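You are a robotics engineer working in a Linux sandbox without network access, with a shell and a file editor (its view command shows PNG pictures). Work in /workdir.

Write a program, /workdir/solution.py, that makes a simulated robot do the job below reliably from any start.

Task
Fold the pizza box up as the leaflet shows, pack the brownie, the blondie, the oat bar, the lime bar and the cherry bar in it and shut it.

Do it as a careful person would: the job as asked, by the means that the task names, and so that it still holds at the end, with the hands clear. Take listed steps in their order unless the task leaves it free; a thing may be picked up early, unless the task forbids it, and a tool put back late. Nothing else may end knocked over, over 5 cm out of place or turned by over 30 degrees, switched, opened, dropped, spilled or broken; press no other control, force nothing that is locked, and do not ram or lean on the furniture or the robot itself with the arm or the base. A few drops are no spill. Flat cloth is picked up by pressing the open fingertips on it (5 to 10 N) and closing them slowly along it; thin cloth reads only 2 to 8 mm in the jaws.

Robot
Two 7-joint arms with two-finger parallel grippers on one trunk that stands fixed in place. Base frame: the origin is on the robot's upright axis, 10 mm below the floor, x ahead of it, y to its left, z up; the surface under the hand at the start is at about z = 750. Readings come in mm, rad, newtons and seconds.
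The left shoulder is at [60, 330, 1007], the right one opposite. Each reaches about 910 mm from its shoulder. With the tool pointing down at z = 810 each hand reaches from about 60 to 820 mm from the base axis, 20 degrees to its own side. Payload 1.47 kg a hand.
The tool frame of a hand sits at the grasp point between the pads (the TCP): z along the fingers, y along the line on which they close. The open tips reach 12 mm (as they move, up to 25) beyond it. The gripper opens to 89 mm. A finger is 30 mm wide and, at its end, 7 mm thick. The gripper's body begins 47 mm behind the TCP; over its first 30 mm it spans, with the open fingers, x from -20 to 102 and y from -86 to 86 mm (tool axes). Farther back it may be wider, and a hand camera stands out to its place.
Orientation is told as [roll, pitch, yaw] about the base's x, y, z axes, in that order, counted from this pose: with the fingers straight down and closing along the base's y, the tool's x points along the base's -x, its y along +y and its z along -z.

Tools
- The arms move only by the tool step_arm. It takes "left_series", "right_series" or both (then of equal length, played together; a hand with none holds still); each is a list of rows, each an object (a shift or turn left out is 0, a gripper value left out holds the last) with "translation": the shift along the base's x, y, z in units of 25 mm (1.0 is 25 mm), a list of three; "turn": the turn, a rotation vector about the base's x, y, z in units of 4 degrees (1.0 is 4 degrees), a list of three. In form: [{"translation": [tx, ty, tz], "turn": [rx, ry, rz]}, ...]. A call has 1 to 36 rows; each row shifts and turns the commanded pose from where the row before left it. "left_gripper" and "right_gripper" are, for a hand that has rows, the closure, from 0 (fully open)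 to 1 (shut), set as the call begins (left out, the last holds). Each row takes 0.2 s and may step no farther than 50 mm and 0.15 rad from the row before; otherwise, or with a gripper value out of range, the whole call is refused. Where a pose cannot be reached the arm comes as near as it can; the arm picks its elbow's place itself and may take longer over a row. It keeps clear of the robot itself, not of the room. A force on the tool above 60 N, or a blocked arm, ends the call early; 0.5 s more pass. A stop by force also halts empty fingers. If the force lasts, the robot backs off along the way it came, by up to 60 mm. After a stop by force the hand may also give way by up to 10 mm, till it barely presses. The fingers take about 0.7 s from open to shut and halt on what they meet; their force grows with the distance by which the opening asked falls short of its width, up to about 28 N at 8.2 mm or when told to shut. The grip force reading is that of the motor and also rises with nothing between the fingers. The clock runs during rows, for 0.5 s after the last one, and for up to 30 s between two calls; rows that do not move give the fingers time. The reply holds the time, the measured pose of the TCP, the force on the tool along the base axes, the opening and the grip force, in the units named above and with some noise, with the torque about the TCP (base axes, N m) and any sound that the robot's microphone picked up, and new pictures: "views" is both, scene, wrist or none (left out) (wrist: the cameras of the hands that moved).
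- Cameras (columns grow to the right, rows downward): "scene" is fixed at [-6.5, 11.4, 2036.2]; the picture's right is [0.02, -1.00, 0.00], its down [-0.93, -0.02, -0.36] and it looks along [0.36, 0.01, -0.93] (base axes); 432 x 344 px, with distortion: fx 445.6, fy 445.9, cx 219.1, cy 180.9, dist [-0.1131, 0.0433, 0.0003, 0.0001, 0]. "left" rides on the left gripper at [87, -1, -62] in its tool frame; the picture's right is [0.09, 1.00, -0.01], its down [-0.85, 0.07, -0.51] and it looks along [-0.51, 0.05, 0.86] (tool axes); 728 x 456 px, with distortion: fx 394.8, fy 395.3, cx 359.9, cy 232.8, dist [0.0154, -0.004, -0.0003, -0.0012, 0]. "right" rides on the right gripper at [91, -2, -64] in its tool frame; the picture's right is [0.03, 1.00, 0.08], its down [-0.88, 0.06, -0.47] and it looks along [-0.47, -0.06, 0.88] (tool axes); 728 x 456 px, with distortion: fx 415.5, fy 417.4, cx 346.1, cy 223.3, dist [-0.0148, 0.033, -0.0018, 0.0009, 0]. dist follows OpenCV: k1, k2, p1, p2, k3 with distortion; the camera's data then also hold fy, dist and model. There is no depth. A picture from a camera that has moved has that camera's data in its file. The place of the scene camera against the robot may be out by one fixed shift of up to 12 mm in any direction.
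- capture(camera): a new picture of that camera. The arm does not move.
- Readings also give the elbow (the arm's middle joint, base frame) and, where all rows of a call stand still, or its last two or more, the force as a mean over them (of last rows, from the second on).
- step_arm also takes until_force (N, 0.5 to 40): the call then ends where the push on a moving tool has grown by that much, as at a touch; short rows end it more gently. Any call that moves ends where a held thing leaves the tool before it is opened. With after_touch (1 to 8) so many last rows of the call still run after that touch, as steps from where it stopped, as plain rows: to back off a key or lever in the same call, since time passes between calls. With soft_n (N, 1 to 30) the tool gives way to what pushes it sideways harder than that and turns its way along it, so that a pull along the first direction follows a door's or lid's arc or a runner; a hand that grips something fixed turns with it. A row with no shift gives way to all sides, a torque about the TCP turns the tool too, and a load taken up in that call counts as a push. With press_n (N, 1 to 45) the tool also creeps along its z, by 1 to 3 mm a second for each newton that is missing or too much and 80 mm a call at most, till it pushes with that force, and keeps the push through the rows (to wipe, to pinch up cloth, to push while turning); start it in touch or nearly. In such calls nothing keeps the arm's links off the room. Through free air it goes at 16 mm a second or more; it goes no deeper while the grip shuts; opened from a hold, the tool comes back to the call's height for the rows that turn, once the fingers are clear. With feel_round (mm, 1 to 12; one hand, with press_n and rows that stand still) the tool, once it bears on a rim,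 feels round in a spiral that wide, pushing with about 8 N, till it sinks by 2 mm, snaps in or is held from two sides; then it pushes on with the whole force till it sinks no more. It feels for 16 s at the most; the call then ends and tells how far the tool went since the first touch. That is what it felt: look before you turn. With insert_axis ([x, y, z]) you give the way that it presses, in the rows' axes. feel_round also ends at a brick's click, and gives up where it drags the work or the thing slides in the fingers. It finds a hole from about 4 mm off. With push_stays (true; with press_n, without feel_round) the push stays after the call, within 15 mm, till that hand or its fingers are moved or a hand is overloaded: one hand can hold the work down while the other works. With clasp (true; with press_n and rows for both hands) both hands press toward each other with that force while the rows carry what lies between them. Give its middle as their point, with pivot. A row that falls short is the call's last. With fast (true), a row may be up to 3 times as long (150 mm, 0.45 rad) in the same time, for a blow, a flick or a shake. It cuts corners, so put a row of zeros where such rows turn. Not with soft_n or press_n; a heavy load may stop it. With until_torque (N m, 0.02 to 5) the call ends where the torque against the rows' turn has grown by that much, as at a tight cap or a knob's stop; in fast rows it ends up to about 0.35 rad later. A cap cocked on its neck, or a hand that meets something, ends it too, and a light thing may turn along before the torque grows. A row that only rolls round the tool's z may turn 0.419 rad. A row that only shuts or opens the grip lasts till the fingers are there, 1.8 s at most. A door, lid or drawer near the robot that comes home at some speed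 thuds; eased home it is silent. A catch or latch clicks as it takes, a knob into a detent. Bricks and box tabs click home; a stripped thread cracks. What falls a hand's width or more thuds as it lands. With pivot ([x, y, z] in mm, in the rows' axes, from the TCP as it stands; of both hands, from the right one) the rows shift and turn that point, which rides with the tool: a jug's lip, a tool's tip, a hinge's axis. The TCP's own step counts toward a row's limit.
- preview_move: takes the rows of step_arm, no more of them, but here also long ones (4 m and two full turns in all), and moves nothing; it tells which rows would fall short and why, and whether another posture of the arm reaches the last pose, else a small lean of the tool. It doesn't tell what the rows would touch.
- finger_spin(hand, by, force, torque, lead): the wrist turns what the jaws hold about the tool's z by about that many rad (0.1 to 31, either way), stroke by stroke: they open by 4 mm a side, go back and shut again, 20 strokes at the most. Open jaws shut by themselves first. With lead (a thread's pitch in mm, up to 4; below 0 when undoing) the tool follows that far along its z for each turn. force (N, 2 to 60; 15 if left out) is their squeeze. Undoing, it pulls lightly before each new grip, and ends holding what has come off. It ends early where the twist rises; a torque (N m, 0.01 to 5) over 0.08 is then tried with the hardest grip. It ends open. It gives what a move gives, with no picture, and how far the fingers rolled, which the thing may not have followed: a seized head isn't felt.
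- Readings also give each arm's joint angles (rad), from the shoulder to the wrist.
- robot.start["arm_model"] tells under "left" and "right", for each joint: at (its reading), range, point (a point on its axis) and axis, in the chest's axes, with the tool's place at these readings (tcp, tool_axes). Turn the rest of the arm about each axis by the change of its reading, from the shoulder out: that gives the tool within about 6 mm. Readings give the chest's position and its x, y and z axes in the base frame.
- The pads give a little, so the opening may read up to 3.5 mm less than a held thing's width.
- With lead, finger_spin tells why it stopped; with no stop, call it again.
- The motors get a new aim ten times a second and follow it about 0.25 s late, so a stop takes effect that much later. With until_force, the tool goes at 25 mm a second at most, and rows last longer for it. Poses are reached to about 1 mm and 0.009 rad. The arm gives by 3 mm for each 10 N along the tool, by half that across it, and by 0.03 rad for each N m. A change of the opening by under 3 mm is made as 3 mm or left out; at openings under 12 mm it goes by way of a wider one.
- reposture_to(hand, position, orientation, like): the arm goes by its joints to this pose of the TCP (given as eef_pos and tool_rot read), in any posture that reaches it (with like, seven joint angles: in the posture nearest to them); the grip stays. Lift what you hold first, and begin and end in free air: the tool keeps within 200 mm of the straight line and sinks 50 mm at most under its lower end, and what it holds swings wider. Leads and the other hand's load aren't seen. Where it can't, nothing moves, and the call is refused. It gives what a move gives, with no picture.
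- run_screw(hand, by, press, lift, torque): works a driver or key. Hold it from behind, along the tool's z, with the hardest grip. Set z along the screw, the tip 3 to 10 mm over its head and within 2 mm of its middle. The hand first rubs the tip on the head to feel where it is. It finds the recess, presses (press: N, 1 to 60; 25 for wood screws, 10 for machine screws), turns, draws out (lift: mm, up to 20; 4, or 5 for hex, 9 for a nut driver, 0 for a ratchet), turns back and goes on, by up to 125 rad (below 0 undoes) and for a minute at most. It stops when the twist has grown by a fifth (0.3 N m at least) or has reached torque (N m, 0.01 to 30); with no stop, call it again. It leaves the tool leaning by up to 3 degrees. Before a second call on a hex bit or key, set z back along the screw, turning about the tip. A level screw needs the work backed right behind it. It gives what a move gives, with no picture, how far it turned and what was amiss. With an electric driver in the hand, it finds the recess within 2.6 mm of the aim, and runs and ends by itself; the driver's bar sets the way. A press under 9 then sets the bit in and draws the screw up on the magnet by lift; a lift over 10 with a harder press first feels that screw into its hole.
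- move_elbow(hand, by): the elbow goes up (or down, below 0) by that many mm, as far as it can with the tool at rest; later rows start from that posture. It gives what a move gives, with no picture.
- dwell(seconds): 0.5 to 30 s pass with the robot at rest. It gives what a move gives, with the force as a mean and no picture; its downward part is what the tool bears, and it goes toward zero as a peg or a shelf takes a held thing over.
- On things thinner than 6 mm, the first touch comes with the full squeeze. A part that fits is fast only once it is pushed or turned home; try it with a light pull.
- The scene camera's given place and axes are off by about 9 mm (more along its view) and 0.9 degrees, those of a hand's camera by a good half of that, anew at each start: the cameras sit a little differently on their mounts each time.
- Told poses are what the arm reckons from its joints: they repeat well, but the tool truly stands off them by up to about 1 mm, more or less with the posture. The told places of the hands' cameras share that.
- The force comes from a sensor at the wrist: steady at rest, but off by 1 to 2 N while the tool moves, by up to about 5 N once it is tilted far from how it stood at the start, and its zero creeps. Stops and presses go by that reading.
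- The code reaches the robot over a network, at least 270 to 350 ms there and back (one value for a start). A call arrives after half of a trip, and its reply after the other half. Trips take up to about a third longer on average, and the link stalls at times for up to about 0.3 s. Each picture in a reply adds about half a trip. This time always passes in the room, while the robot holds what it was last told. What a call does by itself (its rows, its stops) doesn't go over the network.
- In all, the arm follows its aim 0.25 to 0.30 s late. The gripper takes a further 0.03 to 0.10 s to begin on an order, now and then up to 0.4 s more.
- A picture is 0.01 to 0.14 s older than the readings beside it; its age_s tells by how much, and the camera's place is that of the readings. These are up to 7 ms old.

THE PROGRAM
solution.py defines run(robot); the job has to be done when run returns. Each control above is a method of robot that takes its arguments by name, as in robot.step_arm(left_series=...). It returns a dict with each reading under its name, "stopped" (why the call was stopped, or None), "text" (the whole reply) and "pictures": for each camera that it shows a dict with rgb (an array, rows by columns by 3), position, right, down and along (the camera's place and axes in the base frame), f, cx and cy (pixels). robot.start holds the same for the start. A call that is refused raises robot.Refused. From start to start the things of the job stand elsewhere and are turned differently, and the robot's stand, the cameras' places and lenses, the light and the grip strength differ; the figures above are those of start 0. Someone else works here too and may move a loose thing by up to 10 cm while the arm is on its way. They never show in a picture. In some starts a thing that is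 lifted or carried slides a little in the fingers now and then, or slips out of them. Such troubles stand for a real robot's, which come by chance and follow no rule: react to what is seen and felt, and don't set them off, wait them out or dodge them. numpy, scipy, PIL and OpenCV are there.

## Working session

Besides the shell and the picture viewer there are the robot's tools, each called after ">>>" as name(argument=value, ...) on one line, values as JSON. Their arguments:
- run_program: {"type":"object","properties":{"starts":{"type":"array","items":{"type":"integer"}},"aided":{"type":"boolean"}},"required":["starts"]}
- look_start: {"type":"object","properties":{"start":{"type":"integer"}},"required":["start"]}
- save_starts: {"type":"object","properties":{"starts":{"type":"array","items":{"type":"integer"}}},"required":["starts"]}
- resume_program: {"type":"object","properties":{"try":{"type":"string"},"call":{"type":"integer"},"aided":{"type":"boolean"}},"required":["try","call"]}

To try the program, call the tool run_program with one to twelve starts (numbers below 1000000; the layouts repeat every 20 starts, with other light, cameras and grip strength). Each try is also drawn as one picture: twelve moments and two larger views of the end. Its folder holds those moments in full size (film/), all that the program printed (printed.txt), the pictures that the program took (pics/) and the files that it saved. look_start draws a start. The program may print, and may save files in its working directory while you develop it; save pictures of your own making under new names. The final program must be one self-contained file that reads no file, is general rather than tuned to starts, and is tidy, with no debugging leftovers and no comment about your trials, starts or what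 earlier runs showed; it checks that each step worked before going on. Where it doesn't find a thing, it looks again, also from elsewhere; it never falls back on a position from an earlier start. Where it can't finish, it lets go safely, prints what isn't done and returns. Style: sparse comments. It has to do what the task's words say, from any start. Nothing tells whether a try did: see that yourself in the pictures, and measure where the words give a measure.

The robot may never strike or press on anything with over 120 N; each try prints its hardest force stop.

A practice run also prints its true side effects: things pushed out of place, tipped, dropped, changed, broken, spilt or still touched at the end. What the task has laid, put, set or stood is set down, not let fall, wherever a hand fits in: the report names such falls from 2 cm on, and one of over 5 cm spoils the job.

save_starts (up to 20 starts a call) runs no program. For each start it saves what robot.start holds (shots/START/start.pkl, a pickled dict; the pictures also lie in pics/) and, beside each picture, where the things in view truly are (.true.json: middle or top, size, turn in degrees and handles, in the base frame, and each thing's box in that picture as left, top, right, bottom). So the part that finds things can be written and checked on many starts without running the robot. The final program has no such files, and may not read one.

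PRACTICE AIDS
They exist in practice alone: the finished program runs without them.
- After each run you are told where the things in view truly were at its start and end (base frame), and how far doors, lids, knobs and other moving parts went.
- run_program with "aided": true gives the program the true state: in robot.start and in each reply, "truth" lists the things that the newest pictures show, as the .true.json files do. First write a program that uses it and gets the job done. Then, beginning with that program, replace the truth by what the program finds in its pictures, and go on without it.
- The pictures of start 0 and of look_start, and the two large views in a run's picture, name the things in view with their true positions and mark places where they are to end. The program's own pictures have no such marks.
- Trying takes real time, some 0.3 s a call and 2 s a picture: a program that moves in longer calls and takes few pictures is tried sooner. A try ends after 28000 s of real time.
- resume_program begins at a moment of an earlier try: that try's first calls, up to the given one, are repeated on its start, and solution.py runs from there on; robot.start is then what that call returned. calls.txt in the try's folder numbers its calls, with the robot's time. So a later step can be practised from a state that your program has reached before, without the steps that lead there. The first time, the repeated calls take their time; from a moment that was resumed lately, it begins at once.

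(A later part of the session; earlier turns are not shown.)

```bash
cd /workdir && cat dev/scene.py dev/pack.py dev/aid.py dev/dbg.py dev/mka.sh dev/st.py dev/lab.py
```

```text
CAMERAS = HANDS + ('scene',)
SIGN = {'left': 1, 'right': -1}


def apart(a, b):
    """How far the box's corners lie from each other in two frames."""
    corners = lifted(rectangle(-135, 135, -190, 350), 0)
    return np.linalg.norm(a.world(corners) - b.world(corners), axis=1).max()


class Scene:
    """Finds the box and what stands round it, and keeps track of its place and folds."""

    def __init__(self, robot):
        self.robot, self.arms = robot, Arms(robot)
        self.mounts = {camera: np.zeros(6) for camera in CAMERAS}
        self.cameras, self.folds = CAMERAS, {}
        self.box = self.slab = self.edge = self.busy = self.leaflet = None
        self.front, self.rear = 'right', 'left'

    def look(self, cameras=None):
        return [View(c, {**self.arms.last, **self.robot.capture(camera=c)}, self.mounts[c]) for c in cameras or self.cameras]

    def overview(self, attempt=0):
        x, y = ((330, 0), (400, -110), (400, 110))[attempt % 3]
        poses = {hand: vec(x, y + 170 * s, 1100, 12, 0, 0) for hand, s in SIGN.items()}
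        return poses

    def find_blank(self, views):
        fits = []
        for mirror in (1, -1):
            mounts = {hand: np.zeros(6) for hand in HANDS}
            for view in views:
                view.correct(mounts[view.camera])
            fits.append(fit_box(views, guess_box(views, 742, mirror, {}), {}, reach=25, mounts=mounts, level=True))
        frame, _, outlines = max(fits, key=lambda fit: agreement(fit[2]))
        if agreement(outlines) < 0.65:
            raise Failure('the flat box is not to be seen')
        self.box = frame
        self.front, self.rear = HANDS[::-frame.mirror]

    def feel_table(self):
        a, F, levels = self.arms, self.box, []
        for hand, y, yaw in ((self.front, -20, -270), (self.rear, 240, 270)):
            a.move(hand, F.pose((0, y, 150), yaw), F.pose((0, y, 30), yaw), step=25)
            if not a.move(hand, F.pose((0, y, -15), yaw), step=1.5, touch=True, until_force=3):
                raise Failure('the table is not where it was seen')
            levels.append(a.tip(hand)[2] - CARD + 0.3)
            a.move(hand, F.pose((0, y, 150), yaw))
        if np.ptp(levels) > 3:
            raise Failure('the hands felt the table at different heights')
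        F.origin[2] = np.mean(levels)

    def survey(self, attempt):
        """Views the blank from four sides, which also shows how the cameras sit, and feels the table's height."""
        a = self.arms
        for hand, pose in self.overview(attempt).items():
            a.reposture(hand, pose)
        a.both(dict(a.aim), openings=dict.fromkeys(HANDS, 0))
        *views, fixed = self.look(CAMERAS)
        self.find_blank(views)
        x, y = np.clip(self.box.world((0, 80, 0))[:2], (380, -100), (520, 100))
        for dx, dy, z, lean_x, lean_y, yaw in ((0, 200, 1060, 0, 8, 90), (50, 150, 1020, -8, 0, 180), (0, 200, 930, 0, 0, 270)):
            a.both({hand: vec(x + dx, y + dy * s, z, lean_x, lean_y * s, yaw * s) for hand, s in SIGN.items()})
            views += self.look(HANDS)
        mounts = {hand: np.zeros(6) for hand in HANDS}
        self.box, _, outlines = fit_box(views, self.box, {}, reach=20, mounts=mounts, level=True)
        if min(agreement(outlines[:2]), agreement(outlines[-2:])) < 0.65:
            raise Failure('the box moved while it was viewed')
        self.feel_table()
        self.box = fit_box(views, self.box, {}, reach=8, mounts=mounts)[0]
        self.mounts.update(mounts)
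        self.cameras = CAMERAS if self.align(fixed) else HANDS
        views = views[:6] + [fixed] * ('scene' in self.cameras)
        self.slab = find_slab(views, self.box)
        if self.slab.quality < 0.4:
            raise Failure('the slab is not to be seen')
        self.edge, self.leaflet = near_edge(views, self.box), leaflet_foot(views, self.slab)
        self.busy = clutter(views, self.box, self.slab, self.edge)

    def align(self, view):
        """Finds how the fixed camera sits from where it sees the blank."""
        view.correct(np.zeros(6))
        middle = (0, 80, 0)
        seen = guess_box([view], self.box.origin[2], self.box.mirror, {}).world(middle)
        for shift in (np.zeros(3), view.axes @ (self.box.world(middle) - seen)):
            mounts = {view.camera: np.r_[shift, 0, 0, 0]}
            if agreement(fit_box([view], self.box, {}, reach=30, mounts=mounts, fixed=True)[2]) > 0.75:
                self.mounts.update(mounts)
                return True
        return False

    def locate(self, *free):
        self.box, self.folds, outlines = fit_box(self.look(), self.box, self.folds, free)
        return outlines

    def approach(self, station, *free):
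        """Takes hands to the poses that station gives, again if the box turns out to lie elsewhere."""
        for _ in range(4):
            before = self.box
            self.arms.both(station())
            self.locate(*free)
            if apart(before, self.box) < 8:
                return
        raise Failure('the box does not lie still')


BARS = 5
SLOTS = ((31, 2), (31, -48), (31, 52), (-31, -30), (-31, 34))


def hand_points(opening):
    """Corners of the fingers, the gripper's body and its camera, in tool axes."""
    tip, half = tip_reach(opening), opening / 2
    parts = [(x, half + out, tip - back) for x in (-15, 0, 15) for out, back in ((0, 0), (7, 0), (9, 15), (16, 22), (22, 40))]
    parts += [(x, half + 42, -47) for x in (-20, 20)] + [(x, 25, z) for x, z in ((102, -47), (120, -80), (-45, -110))]
    return np.array([(x, s * y, z) for x, y, z in parts for s in (-1, 1)])


class Grasp:
    """A hold on two sides of a bar; the hand may lean about its closing line, away from its camera."""

    def __init__(self, hand, bar, yaw, lean):
        self.hand, self.bar, self.yaw, self.lean = hand, bar, yaw, lean
        self.opening = bar.size[0] + 14

    def pose(self, place, yaw):
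        """The pose that holds the bar level with its foot at place."""
        return Frame(*place, yaw).pose((-4 * sind(self.lean), 0, 4 + 15 * sind(self.lean)), lean=(self.lean, 0),
                                       opening=self.bar.size[0])

    def above(self, height):
        return self.pose(self.bar.place + (0, 0, height), self.yaw)


class Job(Folding):
    def __init__(self, robot):
        super().__init__(robot)
        self.packed = []

    def parked(self, hand):
        return vec(380, 240 * SIGN[hand], 1050, 6, 0, 0)

    def loose_bars(self, views):
        table = self.box.origin[2]
        allowed = ((self.slab.distance(TABLE) < 130) & ~covered(self.box, self.folds, 10)
                   & (self.leaflet.local(lifted(TABLE, 0))[..., 0] < -10))
        bars = []
        for spot in bar_spots(views, table + SLAB_HEIGHT, allowed, BARS + 3 - len(self.packed)):
            bar = fit_bar(views, vec(*spot, table + SLAB_HEIGHT * (self.slab.distance(spot) < 3)))
            if bar.quality > 0.5 and all(other.distance(bar.place) > 10 for other in bars):
                bars.append(bar)
        return sorted(bars, key=lambda bar: -bar.quality)[:BARS - len(self.packed)]

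    def clearance(self, grasp, bars):
        pose = grasp.above(0)
        points = pose[:3] + hand_points(grasp.opening) @ axes_of(pose).T
        x, y, z = self.box.local(points).T
        rim_height = np.maximum(53, (y - FLOOR_Y) * np.tan(np.radians(self.folds.get('back', 0))) + 50)
        gaps = [0.5 * z - self.leaflet.local(points)[:, 0] - 8,
                np.max([np.abs(x) - 90, np.abs(y - 110) - 205, z - rim_height], 0) - 3]
        gaps += [np.maximum(bar.distance(points), 3 * (points[:, 2] - bar.place[2] - bar.size[2]))
                 for bar in bars if bar is not grasp.bar]
        return np.min(gaps)

    def choose_grasp(self, bars):
        a, options = self.arms, []
        for bar, (hand, s), quarter, lean in product(bars, SIGN.items(), range(4), (0, 10, 18, 26, 34)):
            azimuth = a.azimuth(hand, bar.place)
            twist = (s * (bar.frame.yaw + 90 * quarter - azimuth)) % 360
            grasp = Grasp(hand, bar, azimuth + s * twist, lean)
            pose = grasp.above(0)
            stretch = np.linalg.norm(pose[:2] - 260 * axes_of(pose)[:2, 2] - a.shoulder(hand))
            if 25 < twist < 325 and stretch < 695:
                gap = self.clearance(grasp, bars)
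                options.append((min(gap, 10) - lean / 8 - stretch / 100 - abs(twist - 180) / 300, gap, len(options), grasp))
        if not options or max(options)[1] < -3:
            raise Failure('no bar can be reached')
        return max(options)[3]

    def squeeze(self, grasp):
        """Shuts the fingers in small steps till they hold the bar lightly."""
        a, opening = self.arms, grasp.bar.size[0] + 0.5
        for _ in range(7):
            force = a.grip(grasp.hand, opening)
            self.note('grip %.1f' % (opening - grasp.bar.size[0]))
            if force > 2.2:
                return
            a.grip(grasp.hand, opening + 4)
            opening -= np.clip((3.3 - force) / 1.6, 0.7, 1.8)
        raise Failure('the fingers found no bar')

    def pack_one(self, grasp):
        a, hand, F = self.arms, grasp.hand, self.box
        a.move(hand, grasp.pose(F.world((110, np.clip(F.local(grasp.bar.place)[1], -150, 150), 230)), grasp.yaw),
               opening=grasp.opening)
        a.move(hand, grasp.above(150), grasp.above(60))
        bar = fit_bar(self.look(), grasp.bar.place)
        self.note('hover', bar=bar)
        if bar.quality < 0.5 or np.linalg.norm(bar.place - grasp.bar.place) > 6:
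            a.move(hand, grasp.above(200))
            return
        grasp.yaw += wrap(bar.frame.yaw - grasp.yaw, 90)
        grasp.bar = bar
        a.move(hand, grasp.above(28))
        a.settle(hand)
        a.move(hand, grasp.above(0), until_force=4)
        self.squeeze(grasp)
        x, y = SLOTS[len(self.packed)]
        flip = grasp.lean > 5 and y > 10
        yaw = F.yaw + F.mirror * ((270 if flip else 90) if hand == self.rear else (-90 if flip else -270))
        high = F.origin[2] + 66 - bar.place[2]
        a.move(hand, grasp.above(high), grasp.pose(F.world((170, 0, 66)), grasp.yaw), step=20)
        a.move(hand, *[grasp.pose(F.world((x, min(y, 10), 66)), t) for t in np.linspace(grasp.yaw, yaw, 6)],
               grasp.pose(F.world((x, y, 66)), yaw), step=20)
        self.locate('back')
        F = self.box
        a.move(hand, grasp.pose(F.world((x, y, 36)), yaw), step=12)
        a.settle(hand)
        a.move(hand, grasp.pose(F.world((x, y, CARD)), yaw), until_force=7)
        self.note('set')
        a.grip(hand, a.opening(hand) + 8)
        a.move(hand, grasp.pose(F.world((x, y, 40)), yaw), step=10)
        a.move(hand, grasp.pose(F.world((x, y, 130)), yaw))
        self.packed.append(fit_bar(self.look(), F.world((x, y, CARD))))
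        self.note('packed', bar=self.packed[-1])
        a.move(hand, grasp.pose(F.world((x, y, 230)), yaw))

    def pack(self, attempt):
        for _ in range(2 * BARS):
            if len(self.packed) == BARS:
                return
            self.arms.both({hand: self.parked(hand) for hand in HANDS}, openings=dict.fromkeys(HANDS, FULL_OPEN))
            self.pack_one(self.choose_grasp(self.loose_bars(self.look())))
        raise Failure('not all bars could be packed')

import pickle, traceback
REC = []
def squash(r):
    r = {k: v for k, v in r.items() if k not in ('text', 'arm_model')}
    r['pictures'] = {c: dict(p, rgb=cv2.imencode('.png', p['rgb'])[1]) for c, p in r['pictures'].items()}
    return r

class Dev(Job):
    cheat = True; stage = ''; T = {}; quiet = ()
    def look(self, cameras=None):
        rs = [(c, {**self.arms.last, **self.robot.capture(camera=c)}) for c in cameras or self.cameras]
        self.T = {t['name']: t for c, r in rs for t in r.get('truth') or []}
        REC.append(dict(stage=self.stage, shots=[(c, squash(r)) for c, r in rs], T=self.T, mounts=dict(self.mounts), folds=dict(self.folds),
                        box=self.box and (*self.box.origin, self.box.yaw, self.box.mirror), state=self.state(), time=self.arms.last['time_s']))
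        return [View(c, r, self.mounts[c]) for c, r in rs]
    def state(self):
        f = lambda F: F and (*F.origin, F.yaw, F.mirror)
        b = lambda B: B and (*B.place, B.frame.yaw, tuple(B.size))
        return dict(edge=f(self.edge), leaflet=f(self.leaflet), slab=b(self.slab), packed=[b(x) for x in self.packed], cameras=self.cameras)
    def locate(self, *free, **kw):
        before, folds = self.box, dict(self.folds)
        out = super().locate(*free, **kw)
        REC[-1]['free'] = free
        G = true_frame(self.T, self.box.origin[2])
        print('  L%d t=%.0f ok %.2f' % (len(REC) - 1, self.arms.last['time_s'], agreement(out)), 'moved %.1f' % apart(before, self.box),
              G and 'err %s %.1f' % (G.local(self.box.origin)[:2], self.box.yaw - G.yaw), self.changes())
        if self.cheat:
            self.folds = folds
            if G and apart(G, self.box) > 3: self.box = G
        return out
    told = {}
    def changes(self):
        now = {s: self.T['pizza box ' + n]['now'] for n, s in SHORT.items() if 'pizza box ' + n in self.T}
        new = {s: v for s, v in now.items() if abs(v - self.told.get(s, 0)) > 1.5}
        self.told = {**self.told, **new}
        return ' '.join('%s=%.0f' % kv for kv in new.items())
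    def note(self, tag, look=False, bar=None):
        a, F = self.arms, self.box
        if look: self.look()
        elif bar is None and not tag.startswith('grip') and 'truth' in self.robot.start: self.T = truth(self.robot, [self.front if tag in ('pried', 'raised', 'over', 'low', 'home', 'latched', 'lid 60', 'lid 82') else self.rear])
        if bar is not None:
            T = [t for n, t in self.T.items() if not n.startswith('pizza')]
            t = min(T, key=lambda t: np.linalg.norm(bar.place[:2] - t['centre'][:2])) if T else None
            print(' ', tag, F.local(bar.place), 'q %.2f' % bar.quality, t and (t['name'], bar.place[:2] - t['centre'][:2], round(wrap(bar.frame.yaw - t['yaw'], 90)), bar.size[::2] - t['size'][::2]))
        elif tag.startswith('grip'): print('  ', tag, '%.1f' % max(a.last[h + '_grasp_force'] for h in HANDS), end='')
        else: print(' ', tag, *['%s F%s' % (F.local(a.tip(h)), np.int32(np.round(a.force(h) @ F.axes))) for h in (self.front, self.rear) if F.local(a.tip(h))[2] < 85], self.changes(), [l for l in a.last['text'].split('\n') if 'heard' in l] or '')

def dev_run(job, names):
    try:
        for n in names.split():
            job.stage = n; print(n); getattr(job, n)(0)
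            if n in WANT and not WANT[n](job.told): raise Failure('truth says %s failed %s' % (n, job.told))
            if n == 'survey':
                G = true_frame(job.T); print('  err', G.local(job.box.origin), job.cameras, 'slab', job.slab.place, job.slab.size, round(job.slab.quality, 2), 'edge', job.edge.origin[0], job.edge.yaw, 'leaflet', job.leaflet.origin[0], job.leaflet.yaw)
    except Exception as e:
        print('FAILED', repr(e)[:300], [(f.name, f.lineno) for f in traceback.extract_tb(e.__traceback__)], [l[:400] for l in job.arms.last['text'].split('\n') if 'reach' in l]); job.note('failed', True)
    pickle.dump(REC, open('rec.pkl', 'wb'))
ALL = 'survey slide_blank fold_sides fold_ears raise_front roll_inner_wall crease_wings raise_back fold_lid_parts pack shut_lid'


def restore(robot, r):
    j = Dev(robot); a = j.arms; s = r['state']
    a.aim = {h: a.aim[h] - a.give(h, a.force(h)) for h in HANDS}
    j.mounts = {c: vec(*m) for c, m in r['mounts'].items()}; j.folds = dict(r['folds']); j.box = Frame(*r['box'])
    j.front, j.rear = HANDS[::-j.box.mirror]
    j.edge, j.leaflet, j.slab, j.cameras = Frame(*s['edge']), Frame(*s['leaflet']), Block(*s['slab']), s['cameras']
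    j.packed = [Block(*b) for b in s['packed']]; j.busy = np.float32(4 * (j.slab.distance(TABLE) < 2))
    return j

WANT = dict(fold_sides=lambda t: min(t.get('Ls', 0), t.get('Rs', 0)) > 75, roll_inner_wall=lambda t: t.get('wt', 0) + t.get('iw', 0) > 170)


np.set_printoptions(precision=1, suppress=True, linewidth=200)
PIV = {'back wall': (0, 91.5), 'front wall': (0, -91.5), 'left side': (-86.5, 0), 'right side': (86.5, 0)}
PIV2 = {'lid': (0, 139.7), 'lid flap': (0, 313), 'left lid wing': (-81.7, 226.5), 'right lid wing': (81.7, 226.5)}
SHORT = {'left side': 'Ls', 'right side': 'Rs', 'left front ear': 'Lfe', 'right front ear': 'Rfe', 'left back ear': 'Lbe', 'right back ear': 'Rbe', 'front wall': 'fw', 'wall top': 'wt',
         'inner wall': 'iw', 'back wall': 'bw', 'lid': 'lid', 'left lid wing': 'Lw', 'right lid wing': 'Rw', 'lid flap': 'fl'}

def truth(robot, cams=('scene',)):
    T = {}
    for c in cams:
        for t in robot.capture(camera=c).get('truth') or []: T[t['name']] = t
    return T

def angles(T):
    return ' '.join('%s=%.1f' % (s, T['pizza box ' + n]['now']) for n, s in SHORT.items() if 'pizza box ' + n in T and abs(T['pizza box ' + n]['now']) > .7)

def true_frame(T, z=None):
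    A = []; B = []
    if 'pizza box' in T: A.append((0, 0)); B.append(T['pizza box']['centre'][:2])
    piv = dict(PIV)
    if abs(T.get('pizza box back wall', {}).get('now', 9)) < 2 and abs(T.get('pizza box lid', {}).get('now', 9)) < 2: piv.update(PIV2)
    for n, q in piv.items():
        if 'pizza box ' + n in T: A.append(q); B.append(T['pizza box ' + n]['pivot'][:2])
    if len(A) < 2: return None
    A = np.array(A, float); B = np.array(B, float)
    a = (A - A.mean(0)) @ [1, 1j]; b = (B - B.mean(0)) @ [1, 1j]
    w = np.angle((b * a.conj()).sum())
    c = B.mean(0) @ [1, 1j] - np.exp(1j * w) * (A.mean(0) @ [1, 1j])
    w = np.degrees(w)
    return Frame(c.real, c.imag, T['pizza box']['foot_top_z'][0] if z is None else z, wrap(w, 180), 1 if abs(w) < 90 else -1)

def preview(a, hand, *poses):
    rows = []; here = a.aim[hand]
    for pose in poses:
        n = int(abs(pose[5] - here[5]) // 90 + 1)
        for p in [here + (pose - here) * i / n for i in range(1, n + 1)]:
            rows.append({'translation': ((p[:3] - here[:3]) / 25).tolist(), 'turn': (Rotation.from_matrix(axes_of(p) @ axes_of(here).T).as_rotvec(degrees=True) / 4).tolist()}); here = p
    return a.robot.preview_move(**{hand + '_series': rows})

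#!/bin/bash
cd /workdir; dev/mk.sh core model view see bars spot scene fold pack dbg aid
# usage: st.py run index -> STATE literal on stdout; the call number of that look on stderr
import sys,pickle,re,numpy as np
np.set_printoptions(legacy='1.25')
r=pickle.load(open(f'/workdir/runs/{sys.argv[1]}/rec.pkl','rb'))[int(sys.argv[2])]
print('STATE =',repr(dict(state=r['state'],folds=r['folds'],box=r['box'],mounts={c:m.tolist() for c,m in r['mounts'].items()})))
L=open(f'/workdir/runs/{sys.argv[1]}/calls.txt').read().split('\n')
print(r['stage'],r['time'],[l[:70] for l in L if (m:=re.search(r'([\d.]+) ?s',l)) and abs(float(m[1])-r['time'])<1.3],file=sys.stderr)
import sys,pickle,glob,time; sys.path.insert(0,'/workdir/dev')
from shots import load
import os
for _f in ('core','dbg','model','view','see','bars','spot'):
    if os.path.exists(f'/workdir/dev/{_f}.py'): exec(compile(open(f'/workdir/dev/{_f}.py').read(),_f,'exec'))
def recs(path): return pickle.load(open(path+'/rec.pkl','rb'))
def tru(r): return {t['name']:t for t in r.get('truth') or []}
NAMES=('brownie','blondie','oat bar','lime bar','cherry bar')
def shot(i):
    s,T=load(i); F=true_frame(T); F.origin[2]-=.3; M=pickle.load(open('/workdir/dev/mounts.pkl','rb'))[i]
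    for k in range(i%20,80,20):
        for n,t in load(k)[1].items(): T.setdefault(n,t)
    return [View(c,s,M[c]) for c in ('left','right','scene')],F,T
def draw(o,F,folds,scale=1):
    im=np.uint8(o.view.picture['rgb'])[:,:,::-1].copy()
    im=cv2.resize(im,None,fx=scale,fy=scale,interpolation=cv2.INTER_AREA if scale<1 else cv2.INTER_CUBIC)
    m=getattr(o,'matched',np.ones(len(o.flat),bool))
    for p,k in zip(o.view.project(o.points(F,folds)),m): cv2.circle(im,tuple(np.int32(((p+.5)*scale-.5)*8)),9,(255,0,0) if k else (0,0,255),-1,cv2.LINE_AA,3)
    return im if o.view.camera=='scene' else im[::-1,::-1]
def sheet(ims,cols,path='/workdir/v/b.png'):
    W=max(i.shape[1] for i in ims);H=max(i.shape[0] for i in ims)
    ims=[cv2.copyMakeBorder(np.ascontiguousarray(i),0,H-i.shape[0],0,W-i.shape[1],0) for i in ims]
    while len(ims)%cols: ims.append(np.zeros_like(ims[0]))
    cv2.imwrite(path,np.vstack([np.hstack(ims[i:i+cols]) for i in range(0,len(ims),cols)]))
def views_of(r,mounts=None):
    out=[]
    for c,s in r['shots']:
        s=dict(s,pictures={k:dict(p,rgb=cv2.imdecode(p['rgb'],1)) for k,p in s['pictures'].items()})
        out.append(View(c,s,(mounts or r['mounts'])[c]))
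    return out
```

```bash
cd /workdir && cat dev/view.py dev/see.py dev/bars.py dev/spot.py; tail -8 solution.py; ls; ls tries | tail -5
```

```text
def tint(rgb):
    return (rgb[..., 0] - rgb[..., 2]) / (rgb[..., 0] + rgb[..., 2] + 20)


def light(rgb):
    return np.log(rgb.mean(-1) + 15)


def cake(rgb):
    """High for all that is dark or has a strong warm colour, low for marble and steel."""
    return rgb[..., :2].max(-1) - 2 * rgb[..., 2]


def sample(image, uv):
    if not uv.size:
        return np.zeros(uv.shape[:-1] + image.shape[2:])
    uv = np.float32(uv)
    return cv2.remap(image, uv[..., 0], uv[..., 1], cv2.INTER_LINEAR, borderMode=cv2.BORDER_REPLICATE)


def edges(image, uv, normals, reach):
    """Where the image drops most along each normal, within reach pixels, and by how much."""
    steps = np.linspace(-1, 1, 41) * reach[:, None]
    gap = np.maximum(1, reach / 15)[:, None]
    inner, outer = (sample(image, uv[:, None] + normals[:, None] * (steps + d)[..., None]) for d in (-gap, gap))
    best = (np.arange(len(uv)), np.argmax(inner - outer, 1))
    return uv + normals * steps[best][:, None], (inner - outer)[best] * (best[1] % 40 > 0)


def robot_balls(reading, camera):
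    """Balls [x, y, z, radius] that cover the arms."""
    balls = []
    for hand in HANDS:
        axes = Rotation.from_euler('xyz', reading[hand + '_tool_rot']).as_matrix() @ DOWN
        opening = reading[hand + '_opening']
        parts = [(0, s * (opening / 2 + out), tip_reach(opening) - back, radius) for s in (-1, 1)
                 for out, back, radius in ((0, 6, 18), (2, 25, 19), (5, 45, 22), (10, 65, 26))]
        if hand != camera:
            parts += [(0, 0, -85, 60), (50, 0, -80, 30), (95, 0, -75, 40), (0, 0, -150, 60), (0, 0, -230, 80)]
        parts = np.array(parts)
        balls += list(np.c_[parts[:, :3] @ axes.T + reading[hand + '_eef_pos'], parts[:, 3]])
        if camera == 'scene':
            balls += list(np.linspace(balls[-1] + vec(0, 0, 60, 0), vec(*reading[hand + '_elbow'], 80), 6))
    return np.array(balls)


class View:
    def __init__(self, camera, reading, mount):
        self.camera, self.picture = camera, reading['pictures'][camera]
        self.rgb = cv2.GaussianBlur(np.asarray(self.picture['rgb'], np.float32), (0, 0), 0.6)
        self.warmth = self.rgb @ np.float32([1, 0, -0.8])
        self.balls = robot_balls(reading, camera)
        self.correct(mount)

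    def correct(self, mount):
        """Applies the shift and turn by which the camera sits off its given place."""
        axes = np.array([self.picture[k] for k in ('right', 'down', 'along')])
        self.position, self.axes = self.picture['position'] + mount[:3] @ axes, turn(mount[3:]) @ axes

    def project(self, points):
        p = self.picture
        d = (points - self.position) @ self.axes.T
        x, y = (np.clip(d[..., i] / np.maximum(d[..., 2], 5), -50, 50) for i in (0, 1))
        k1, k2, p1, p2, k3 = p['dist']
        r = np.minimum(x * x + y * y, 1.5)
        s = 1 + r * (k1 + r * (k2 + r * k3)) + 2 * (p1 * y + p2 * x) * (r < 1.5)
        return np.stack([p['f'] * (x * s + p2 * r) + p['cx'], p['fy'] * (y * s + p1 * r) + p['cy']], -1)

    def scale(self, points):
        """Pixels per mm."""
        return self.picture['f'] / np.maximum((points - self.position) @ self.axes[2], 5)

    def shows(self, points):
        uv = self.project(points)
        seen = np.all((uv > 4) & (uv < vec(*self.warmth.shape[::-1]) - 5), -1)
        rays, distance = unit(points - self.position), np.linalg.norm(points - self.position, axis=-1)
        for ball in self.balls:
            centre = ball[:3] - self.position
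            along = rays @ centre
            seen &= (along < 0) | (along > distance) | (centre @ centre - along ** 2 > ball[3] ** 2)
        return seen


class Outline:
    """The edges of the box that stand against the background in one view."""

    def __init__(self, view, frame, folds, spacing=5.0):
        self.view = view
        self.mask = np.zeros(view.warmth.shape, np.uint8)
        parts = []
        for i, (spin, shift, panel) in enumerate(zip(*folded(*folds.items()), PANELS.values())):
            face = CARD * ((frame.local(view.position) - shift) @ spin[:, 2] > CARD / 2)
            corners = view.project(frame.world(lifted(panel[3], face) @ spin.T + shift))
            cv2.fillPoly(self.mask, [np.int32(corners * 8)], 255, shift=3)
            points, outward = rim(np.array(panel[3], float), spacing)
            parts.append(np.c_[lifted(points, face), lifted(outward, 0), np.full(len(points), i)])
        parts = np.vstack(parts)
        self.flat, self.panel = parts[:, :3], parts[:, 6].astype(int)
        points = self.points(frame, folds)
        uv = view.project(points)
        out, along = (view.project(self.points(frame, folds, d)) - uv for d in (parts[:, 3:6], np.cross((0, 0, 1), parts[:, 3:6])))
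        normals = unit(along[:, ::-1] * (1, -1))
        width = np.sum(out * normals, 1)
        self.normals = normals * np.sign(width)[:, None]
        covered = sample(self.mask, uv[:, None] + self.normals[:, None] * vec(2.5, 4)[:, None]).max(1) > 64
        glare = sample(view.rgb, uv[:, None] - 3 * self.normals[:, None])[:, 0, 2] > 235
        self.keep(view.shows(points) & ~covered & ~glare & (np.abs(width) > 0.15 * view.scale(points)))

    def keep(self, which):
        self.flat, self.panel, self.normals = self.flat[which], self.panel[which], self.normals[which]

    def points(self, frame, folds, off=0.0):
        spins, shifts = folded(*folds.items())
        return frame.world(np.einsum('nij,nj->ni', spins[self.panel], self.flat + off) + shifts[self.panel])

    def measure(self, frame, folds, reach):
        points = self.points(frame, folds)
        self.found, strength = edges(self.view.warmth, self.view.project(points), self.normals,
                                     np.maximum(2.5, reach * self.view.scale(points)))
        self.sharp = strength > 12

    def misses(self, frame, folds):
        return np.sum((self.view.project(self.points(frame, folds)) - self.found) * self.normals, 1)


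CELL = 4.0
TABLE = np.stack(np.meshgrid(np.arange(100, 950, CELL), np.arange(-800, 800, CELL), indexing='ij'), -1)


def from_above(views, z, measure):
    """The mean over the views of measure(colours), taken on the table's cells at height z."""
    points, total, count = lifted(TABLE, z), 0.0, 0
    for view in views:
        seen = view.shows(points)
        total, count = total + measure(sample(view.rgb, view.project(points))) * seen, count + seen
    return np.float32(total / np.maximum(count, 1))


def slopes(image, blur):
    return np.array(np.gradient(cv2.GaussianBlur(image, (0, 0), blur))) * 2.5 * blur


def stamp(polygons, frame, size=231):
    """Polygons of a frame, drawn about its origin in cells of the table."""
    image = np.zeros((size, size), np.float32)
    for polygon in polygons:
        cells = np.asarray(polygon)[:, :2] @ frame.axes[:2, :2].T / CELL + size // 2
        cv2.fillPoly(image, [np.int32(cells[:, ::-1] * 8)], 1.0, shift=3)
    return image


def search(views, z, feature, polygons, mirror=1, blur=1.5, allowed=True):
    """The frame in which the polygons' joint outline lies best on steps of the feature."""
    field = from_above(views, z, lambda rgb: np.tanh(slopes(feature(rgb), 1.0)))
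    options = []
    for yaw in np.arange(-90, 90, 2.0):
        kernel = slopes(stamp(polygons, Frame(0, 0, 0, yaw, mirror)), blur)
        score = allowed * sum(cv2.filter2D(f, -1, k, borderType=cv2.BORDER_CONSTANT) for f, k in zip(field, kernel))
        options.append((score.max(), *TABLE.reshape(-1, 2)[score.argmax()], z, yaw))
    return Frame(*max(options)[1:], mirror)


def box_polygons(folds):
    return [lifted(panel[3], CARD) @ spin.T + shift for spin, shift, panel in zip(*folded(*folds.items()), PANELS.values())]


def guess_box(views, z, mirror, folds):
    polygons = box_polygons(folds)
    frame = search(views, z + np.median(np.vstack(polygons)[:, 2]), lambda rgb: 6 * tint(rgb), polygons, mirror, 2.5)
    frame.origin[2] = z
    return frame


def fit_box(views, frame, folds, free=(), reach=12.0, mounts=None, level=False, fixed=False):
    """Fits the box's place and its free fold angles to the views; also the cameras' mounts and the table's level, if
    asked. Returns the frame, the folds and the outlines, with the points marked that lie on an edge."""
    cameras = sorted(mounts or ())

    def unpack(x):
        for i, camera in enumerate(cameras):
            mounts[camera] = x[4 + len(free) + 6 * i:][:6]
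        for view in views if mounts else ():
            view.correct(mounts[view.camera])
        return Frame(*x[:4], frame.mirror), {**folds, **dict(zip(free, x[4:]))}

    def residuals(x, scale):
        state = unpack(x)
        misses = np.concatenate([o.misses(*state)[o.sharp] for o in outlines])
        return np.r_[misses / np.hypot(misses, scale), (x - prior) / spread]

    prior = np.r_[frame.origin, frame.yaw, [folds.get(name, 0) for name in free], np.zeros(6 * len(cameras))]
    spread = np.r_[100, 100, 40 if level else 0.01, 40, [100] * len(free), [10, 10, 10, 1, 1, 1] * len(cameras)]
    if fixed:
        spread[:4] = 0.01
    x = np.concatenate([prior[:4 + len(free)]] + [mounts[camera] for camera in cameras])
    for span in (reach, reach, reach * 0.6, reach * 0.3, 2.0):
        state = unpack(x)
        outlines = [Outline(view, *state) for view in views]
        for outline in outlines:
            outline.measure(*state, span)
        x = least_squares(residuals, x, args=(span * 0.5,), method='lm', ftol=1e-4).x
    state = unpack(x)
    for outline in outlines:
        outline.matched = outline.sharp & (np.abs(outline.misses(*state)) < 2)
    return *state, outlines


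def agreement(outlines):
    return sum(o.matched.sum() for o in outlines) / (sum(len(o.matched) for o in outlines) + 10)


SLAB_HEIGHT = 12.0
SQUARE = vec((1, -1), (1, 1), (-1, 1), (-1, -1)) / 2


class Block:
    """An upright cuboid: a bar, or the top of the slab."""

    def __init__(self, x, y, z, yaw, size):
        self.frame, self.size = Frame(x, y, z, yaw), vec(*size)
        self.place, self.quality = self.frame.origin, 0.0

    def footprint(self, margin=0.0):
        return self.frame.world(lifted(SQUARE * (self.size[:2] + 2 * margin), 0))[:, :2]

    def distance(self, points):
        return np.max(np.abs(self.frame.local(lifted(points[..., :2], 0))[..., :2]) - self.size[:2] / 2, -1)

    def silhouette(self, view):
        """Points of the visible outline, as fractions of the size, and the outward normals in the picture."""
        corners = np.vstack([lifted(SQUARE, 0), lifted(SQUARE, 1)])
        uv = view.project(self.frame.world(corners * self.size))
        hull = cv2.convexHull(np.float32(uv), returnPoints=False)[:, 0]
        points, normals = [np.zeros((0, 3))], [np.zeros((0, 2))]
        for a, b in zip(hull, np.roll(hull, -1)):
            count = int(min(np.linalg.norm(uv[b] - uv[a]) / view.scale(self.place) / 4, 60))
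            points.append(np.linspace(corners[a], corners[b], count + 2)[1:-1])
            normals.append(np.tile(unit((uv[b] - uv[a])[::-1] * (1, -1)), (count, 1)))
        points, normals = np.vstack(points), np.vstack(normals)
        seen = view.shows(self.frame.world(points * self.size))
        return points[seen], normals[seen]


def fit_block(views, images, make, prior, spread, reach, contrast):
    """Fits the numbers from which make builds a block to the edges in the images."""

    def misses(x):
        block = make(*x)
        return np.concatenate([np.sum((view.project(block.frame.world(points * block.size)) - found) * normals, 1)
                               for view, points, normals, found, _ in marks])

    def residuals(x, scale):
        m = misses(x)
        return np.r_[weight * m / np.hypot(m, scale), (x - prior) / spread]

    x = prior = vec(*prior)
    for span in (reach, reach * 0.7, reach * 0.4, 2.5):
        block, marks = make(*x), []
        for view, image in zip(views, images):
            points, normals = block.silhouette(view)
            at = block.frame.world(points * block.size)
            marks.append((view, points, normals, *edges(image, view.project(at), normals, np.maximum(3, span * view.scale(at)))))
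        weight = np.clip(np.concatenate([m[4] for m in marks]) / contrast - 0.3, 0, 1)
        x = least_squares(residuals, x, args=(span * 0.5,), method='lm', ftol=1e-3).x
    block = make(*x)
    tolerance = np.concatenate([np.full(len(m[1]), max(1.0, 1.3 * m[0].scale(block.place))) for m in marks])
    block.quality = np.sum(weight * (np.abs(misses(x)) < tolerance)) / (len(weight) + 8)
    return block


def fit_bar(views, place):
    def make(x, y, yaw, width, height):
        return Block(x, y, place[2], yaw, (width, width, height))

    images = [cake(view.rgb) for view in views]
    fits = [fit_block(views, images, make, (*place[:2], yaw, 43.5, 22), (40, 40, 90, 2.5, 2.5), 10, 15) for yaw in (0, 30, 60)]
    return max(fits, key=lambda bar: bar.quality)


def bar_spots(views, z, allowed, count):
    """The places that look most like a bar from above."""
    cakes = from_above(views, z + 12, lambda rgb: cake(rgb) / np.percentile(rgb, 90) + 0.5)
    soft = cv2.blur(cakes, (3, 3))
    ring = [np.roll(soft, (round(9 * cosd(a)), round(9 * sind(a))), (0, 1)) for a in range(0, 360, 20)]
    score = (cv2.blur(cakes, (9, 9)) - np.percentile(ring, (30, 75), axis=0).mean(0)) * allowed
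    spots = []
    while len(spots) < count and score.max() > 0.08:
        spots.append(TABLE.reshape(-1, 2)[score.argmax()])
        score[np.linalg.norm(TABLE - spots[-1], axis=-1) < 38] = 0
    return spots


def find_slab(views, box):
    def make(x, y, yaw, length, width):
        return Block(x, y, z, yaw, (width, length, 0))

    z = box.origin[2] + SLAB_HEIGHT
    rough = search(views, z, lambda rgb: 5 * light(rgb), [SQUARE * (74, 420)], blur=1.0,
                   allowed=TABLE[..., 0] > box.origin[0])
    return fit_block(views, [light(view.rgb) for view in views], make, (*rough.origin[:2], rough.yaw, 420, 74),
                     (30, 30, 10, 30, 3), 30, 0.1)


def rectangle(x0, x1, y0, y1):
    return vec((x0, y0), (x1, y0), (x1, y1), (x0, y1))


def strongest_line(field, nearest, farthest):
    """A frame on the line across the table along which the field is highest."""
    along = vec(0, 1, 0) * np.arange(-550, 450, 10.0)[:, None]
    lines = [Frame(x, 0, 0, yaw) for x in np.arange(nearest, farthest, CELL) for yaw in np.arange(-16, 16.1, 0.5)]
    cells = (np.array([line.world(along)[:, :2] for line in lines]) - TABLE[0, 0]) / CELL
    return lines[np.argmax(np.nanmean(sample(field, cells[..., ::-1]), 1))]


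def near_edge(views, box):
    field = from_above(views, box.origin[2], lambda rgb: np.tanh(np.hypot(slopes(4 * light(rgb), 1.0)[0],
                                                                         slopes(8 * tint(rgb), 1.0)[0])))
    field[covered(box, {}, 12)] = np.nan
    return strongest_line(field, 175, max(200, box.origin[0] - 40))


def leaflet_foot(views, slab):
    field = from_above(views, slab.place[2] - SLAB_HEIGHT, lambda rgb: np.tanh(slopes(4 * light(rgb), 1.0)[0]))
    return strongest_line(field * (slab.frame.local(lifted(TABLE, 0))[..., 0] > 0), slab.place[0], slab.place[0] + 200)


def covered(box, folds, margin):
    """The table's cells under the box."""
    image = np.zeros(TABLE.shape[:2], np.uint8)
    for polygon in box_polygons(folds):
        cv2.fillPoly(image, [np.int32((box.world(polygon)[:, :2] - TABLE[0, 0])[:, ::-1] / CELL + 0.5)], 1)
    return cv2.distanceTransform(1 - image, cv2.DIST_L2, 5) * CELL <= margin


def clutter(views, box, slab, edge):
    busy = from_above(views, box.origin[2], lambda rgb: np.hypot(*slopes(light(rgb), 0.7)) > 0.16) > 0.45
    busy &= ~covered(box, {}, 16) & (edge.local(lifted(TABLE, 0))[..., 0] > 20) & (slab.distance(TABLE) > 25)
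    busy = cv2.morphologyEx(np.uint8(busy), cv2.MORPH_CLOSE, np.ones((9, 9)))
    return np.float32(busy + 4 * (slab.distance(TABLE) < 2))


def work_place(box, edge, busy, shoulders):
    """The nearest frame in which the box leaves the hands room and lies in easy reach of both."""
    room = [rectangle(-150, 150, -160, 310), rectangle(-178, 178, -25, 25), rectangle(-165, 165, 215, 295),
            rectangle(-95, 95, -240, 400), rectangle(-55, 55, -345, 490)]
    options = []
    for yaw in np.r_[np.arange(-16, 17, 2.0), box.yaw]:
        frame = Frame(0, 0, 0, yaw, box.mirror)

        def at(x, y):
            return TABLE + frame.world((x, y, 0))[:2]

        cost = 0.5 * cv2.filter2D(busy, -1, stamp(room, frame, 261), borderType=cv2.BORDER_CONSTANT)
        for x, y in ((-115, -130), (-100, 330)):
            cost += np.maximum(0, -edge.local(lifted(at(x, y), 0))[..., 0]) ** 2 / 10
        for shoulder, x, y in ((0, 0, 185), (0, -145, 240), (0, 135, -100), (1, 155, 0), (1, 145, 275)):
            cost += np.maximum(0, np.linalg.norm(at(x, y) - shoulders[shoulder], axis=-1) - 630) ** 2 / 200
        cost += ((TABLE[..., 0] - 440) / 50) ** 2 + (yaw / 8) ** 2 + np.linalg.norm(TABLE - box.origin[:2], axis=-1) / 60
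        options.append((cost.min(), *TABLE.reshape(-1, 2)[cost.argmin()], box.origin[2], yaw))
    return Frame(*min(options)[1:], box.mirror)
    j.packed = [Block(*b) for b in s['packed']]; j.busy = np.float32(4 * (j.slab.distance(TABLE) < 2))
    return j

WANT = dict(fold_sides=lambda t: min(t.get('Ls', 0), t.get('Rs', 0)) > 75, roll_inner_wall=lambda t: t.get('wt', 0) + t.get('iw', 0) > 170)


def run(robot):
    dev_run(Dev(robot), ALL)
__pycache__
dev
pics
runs
shots
solution.py
start0
vls: cannot access 'tries': No such file or directory
```

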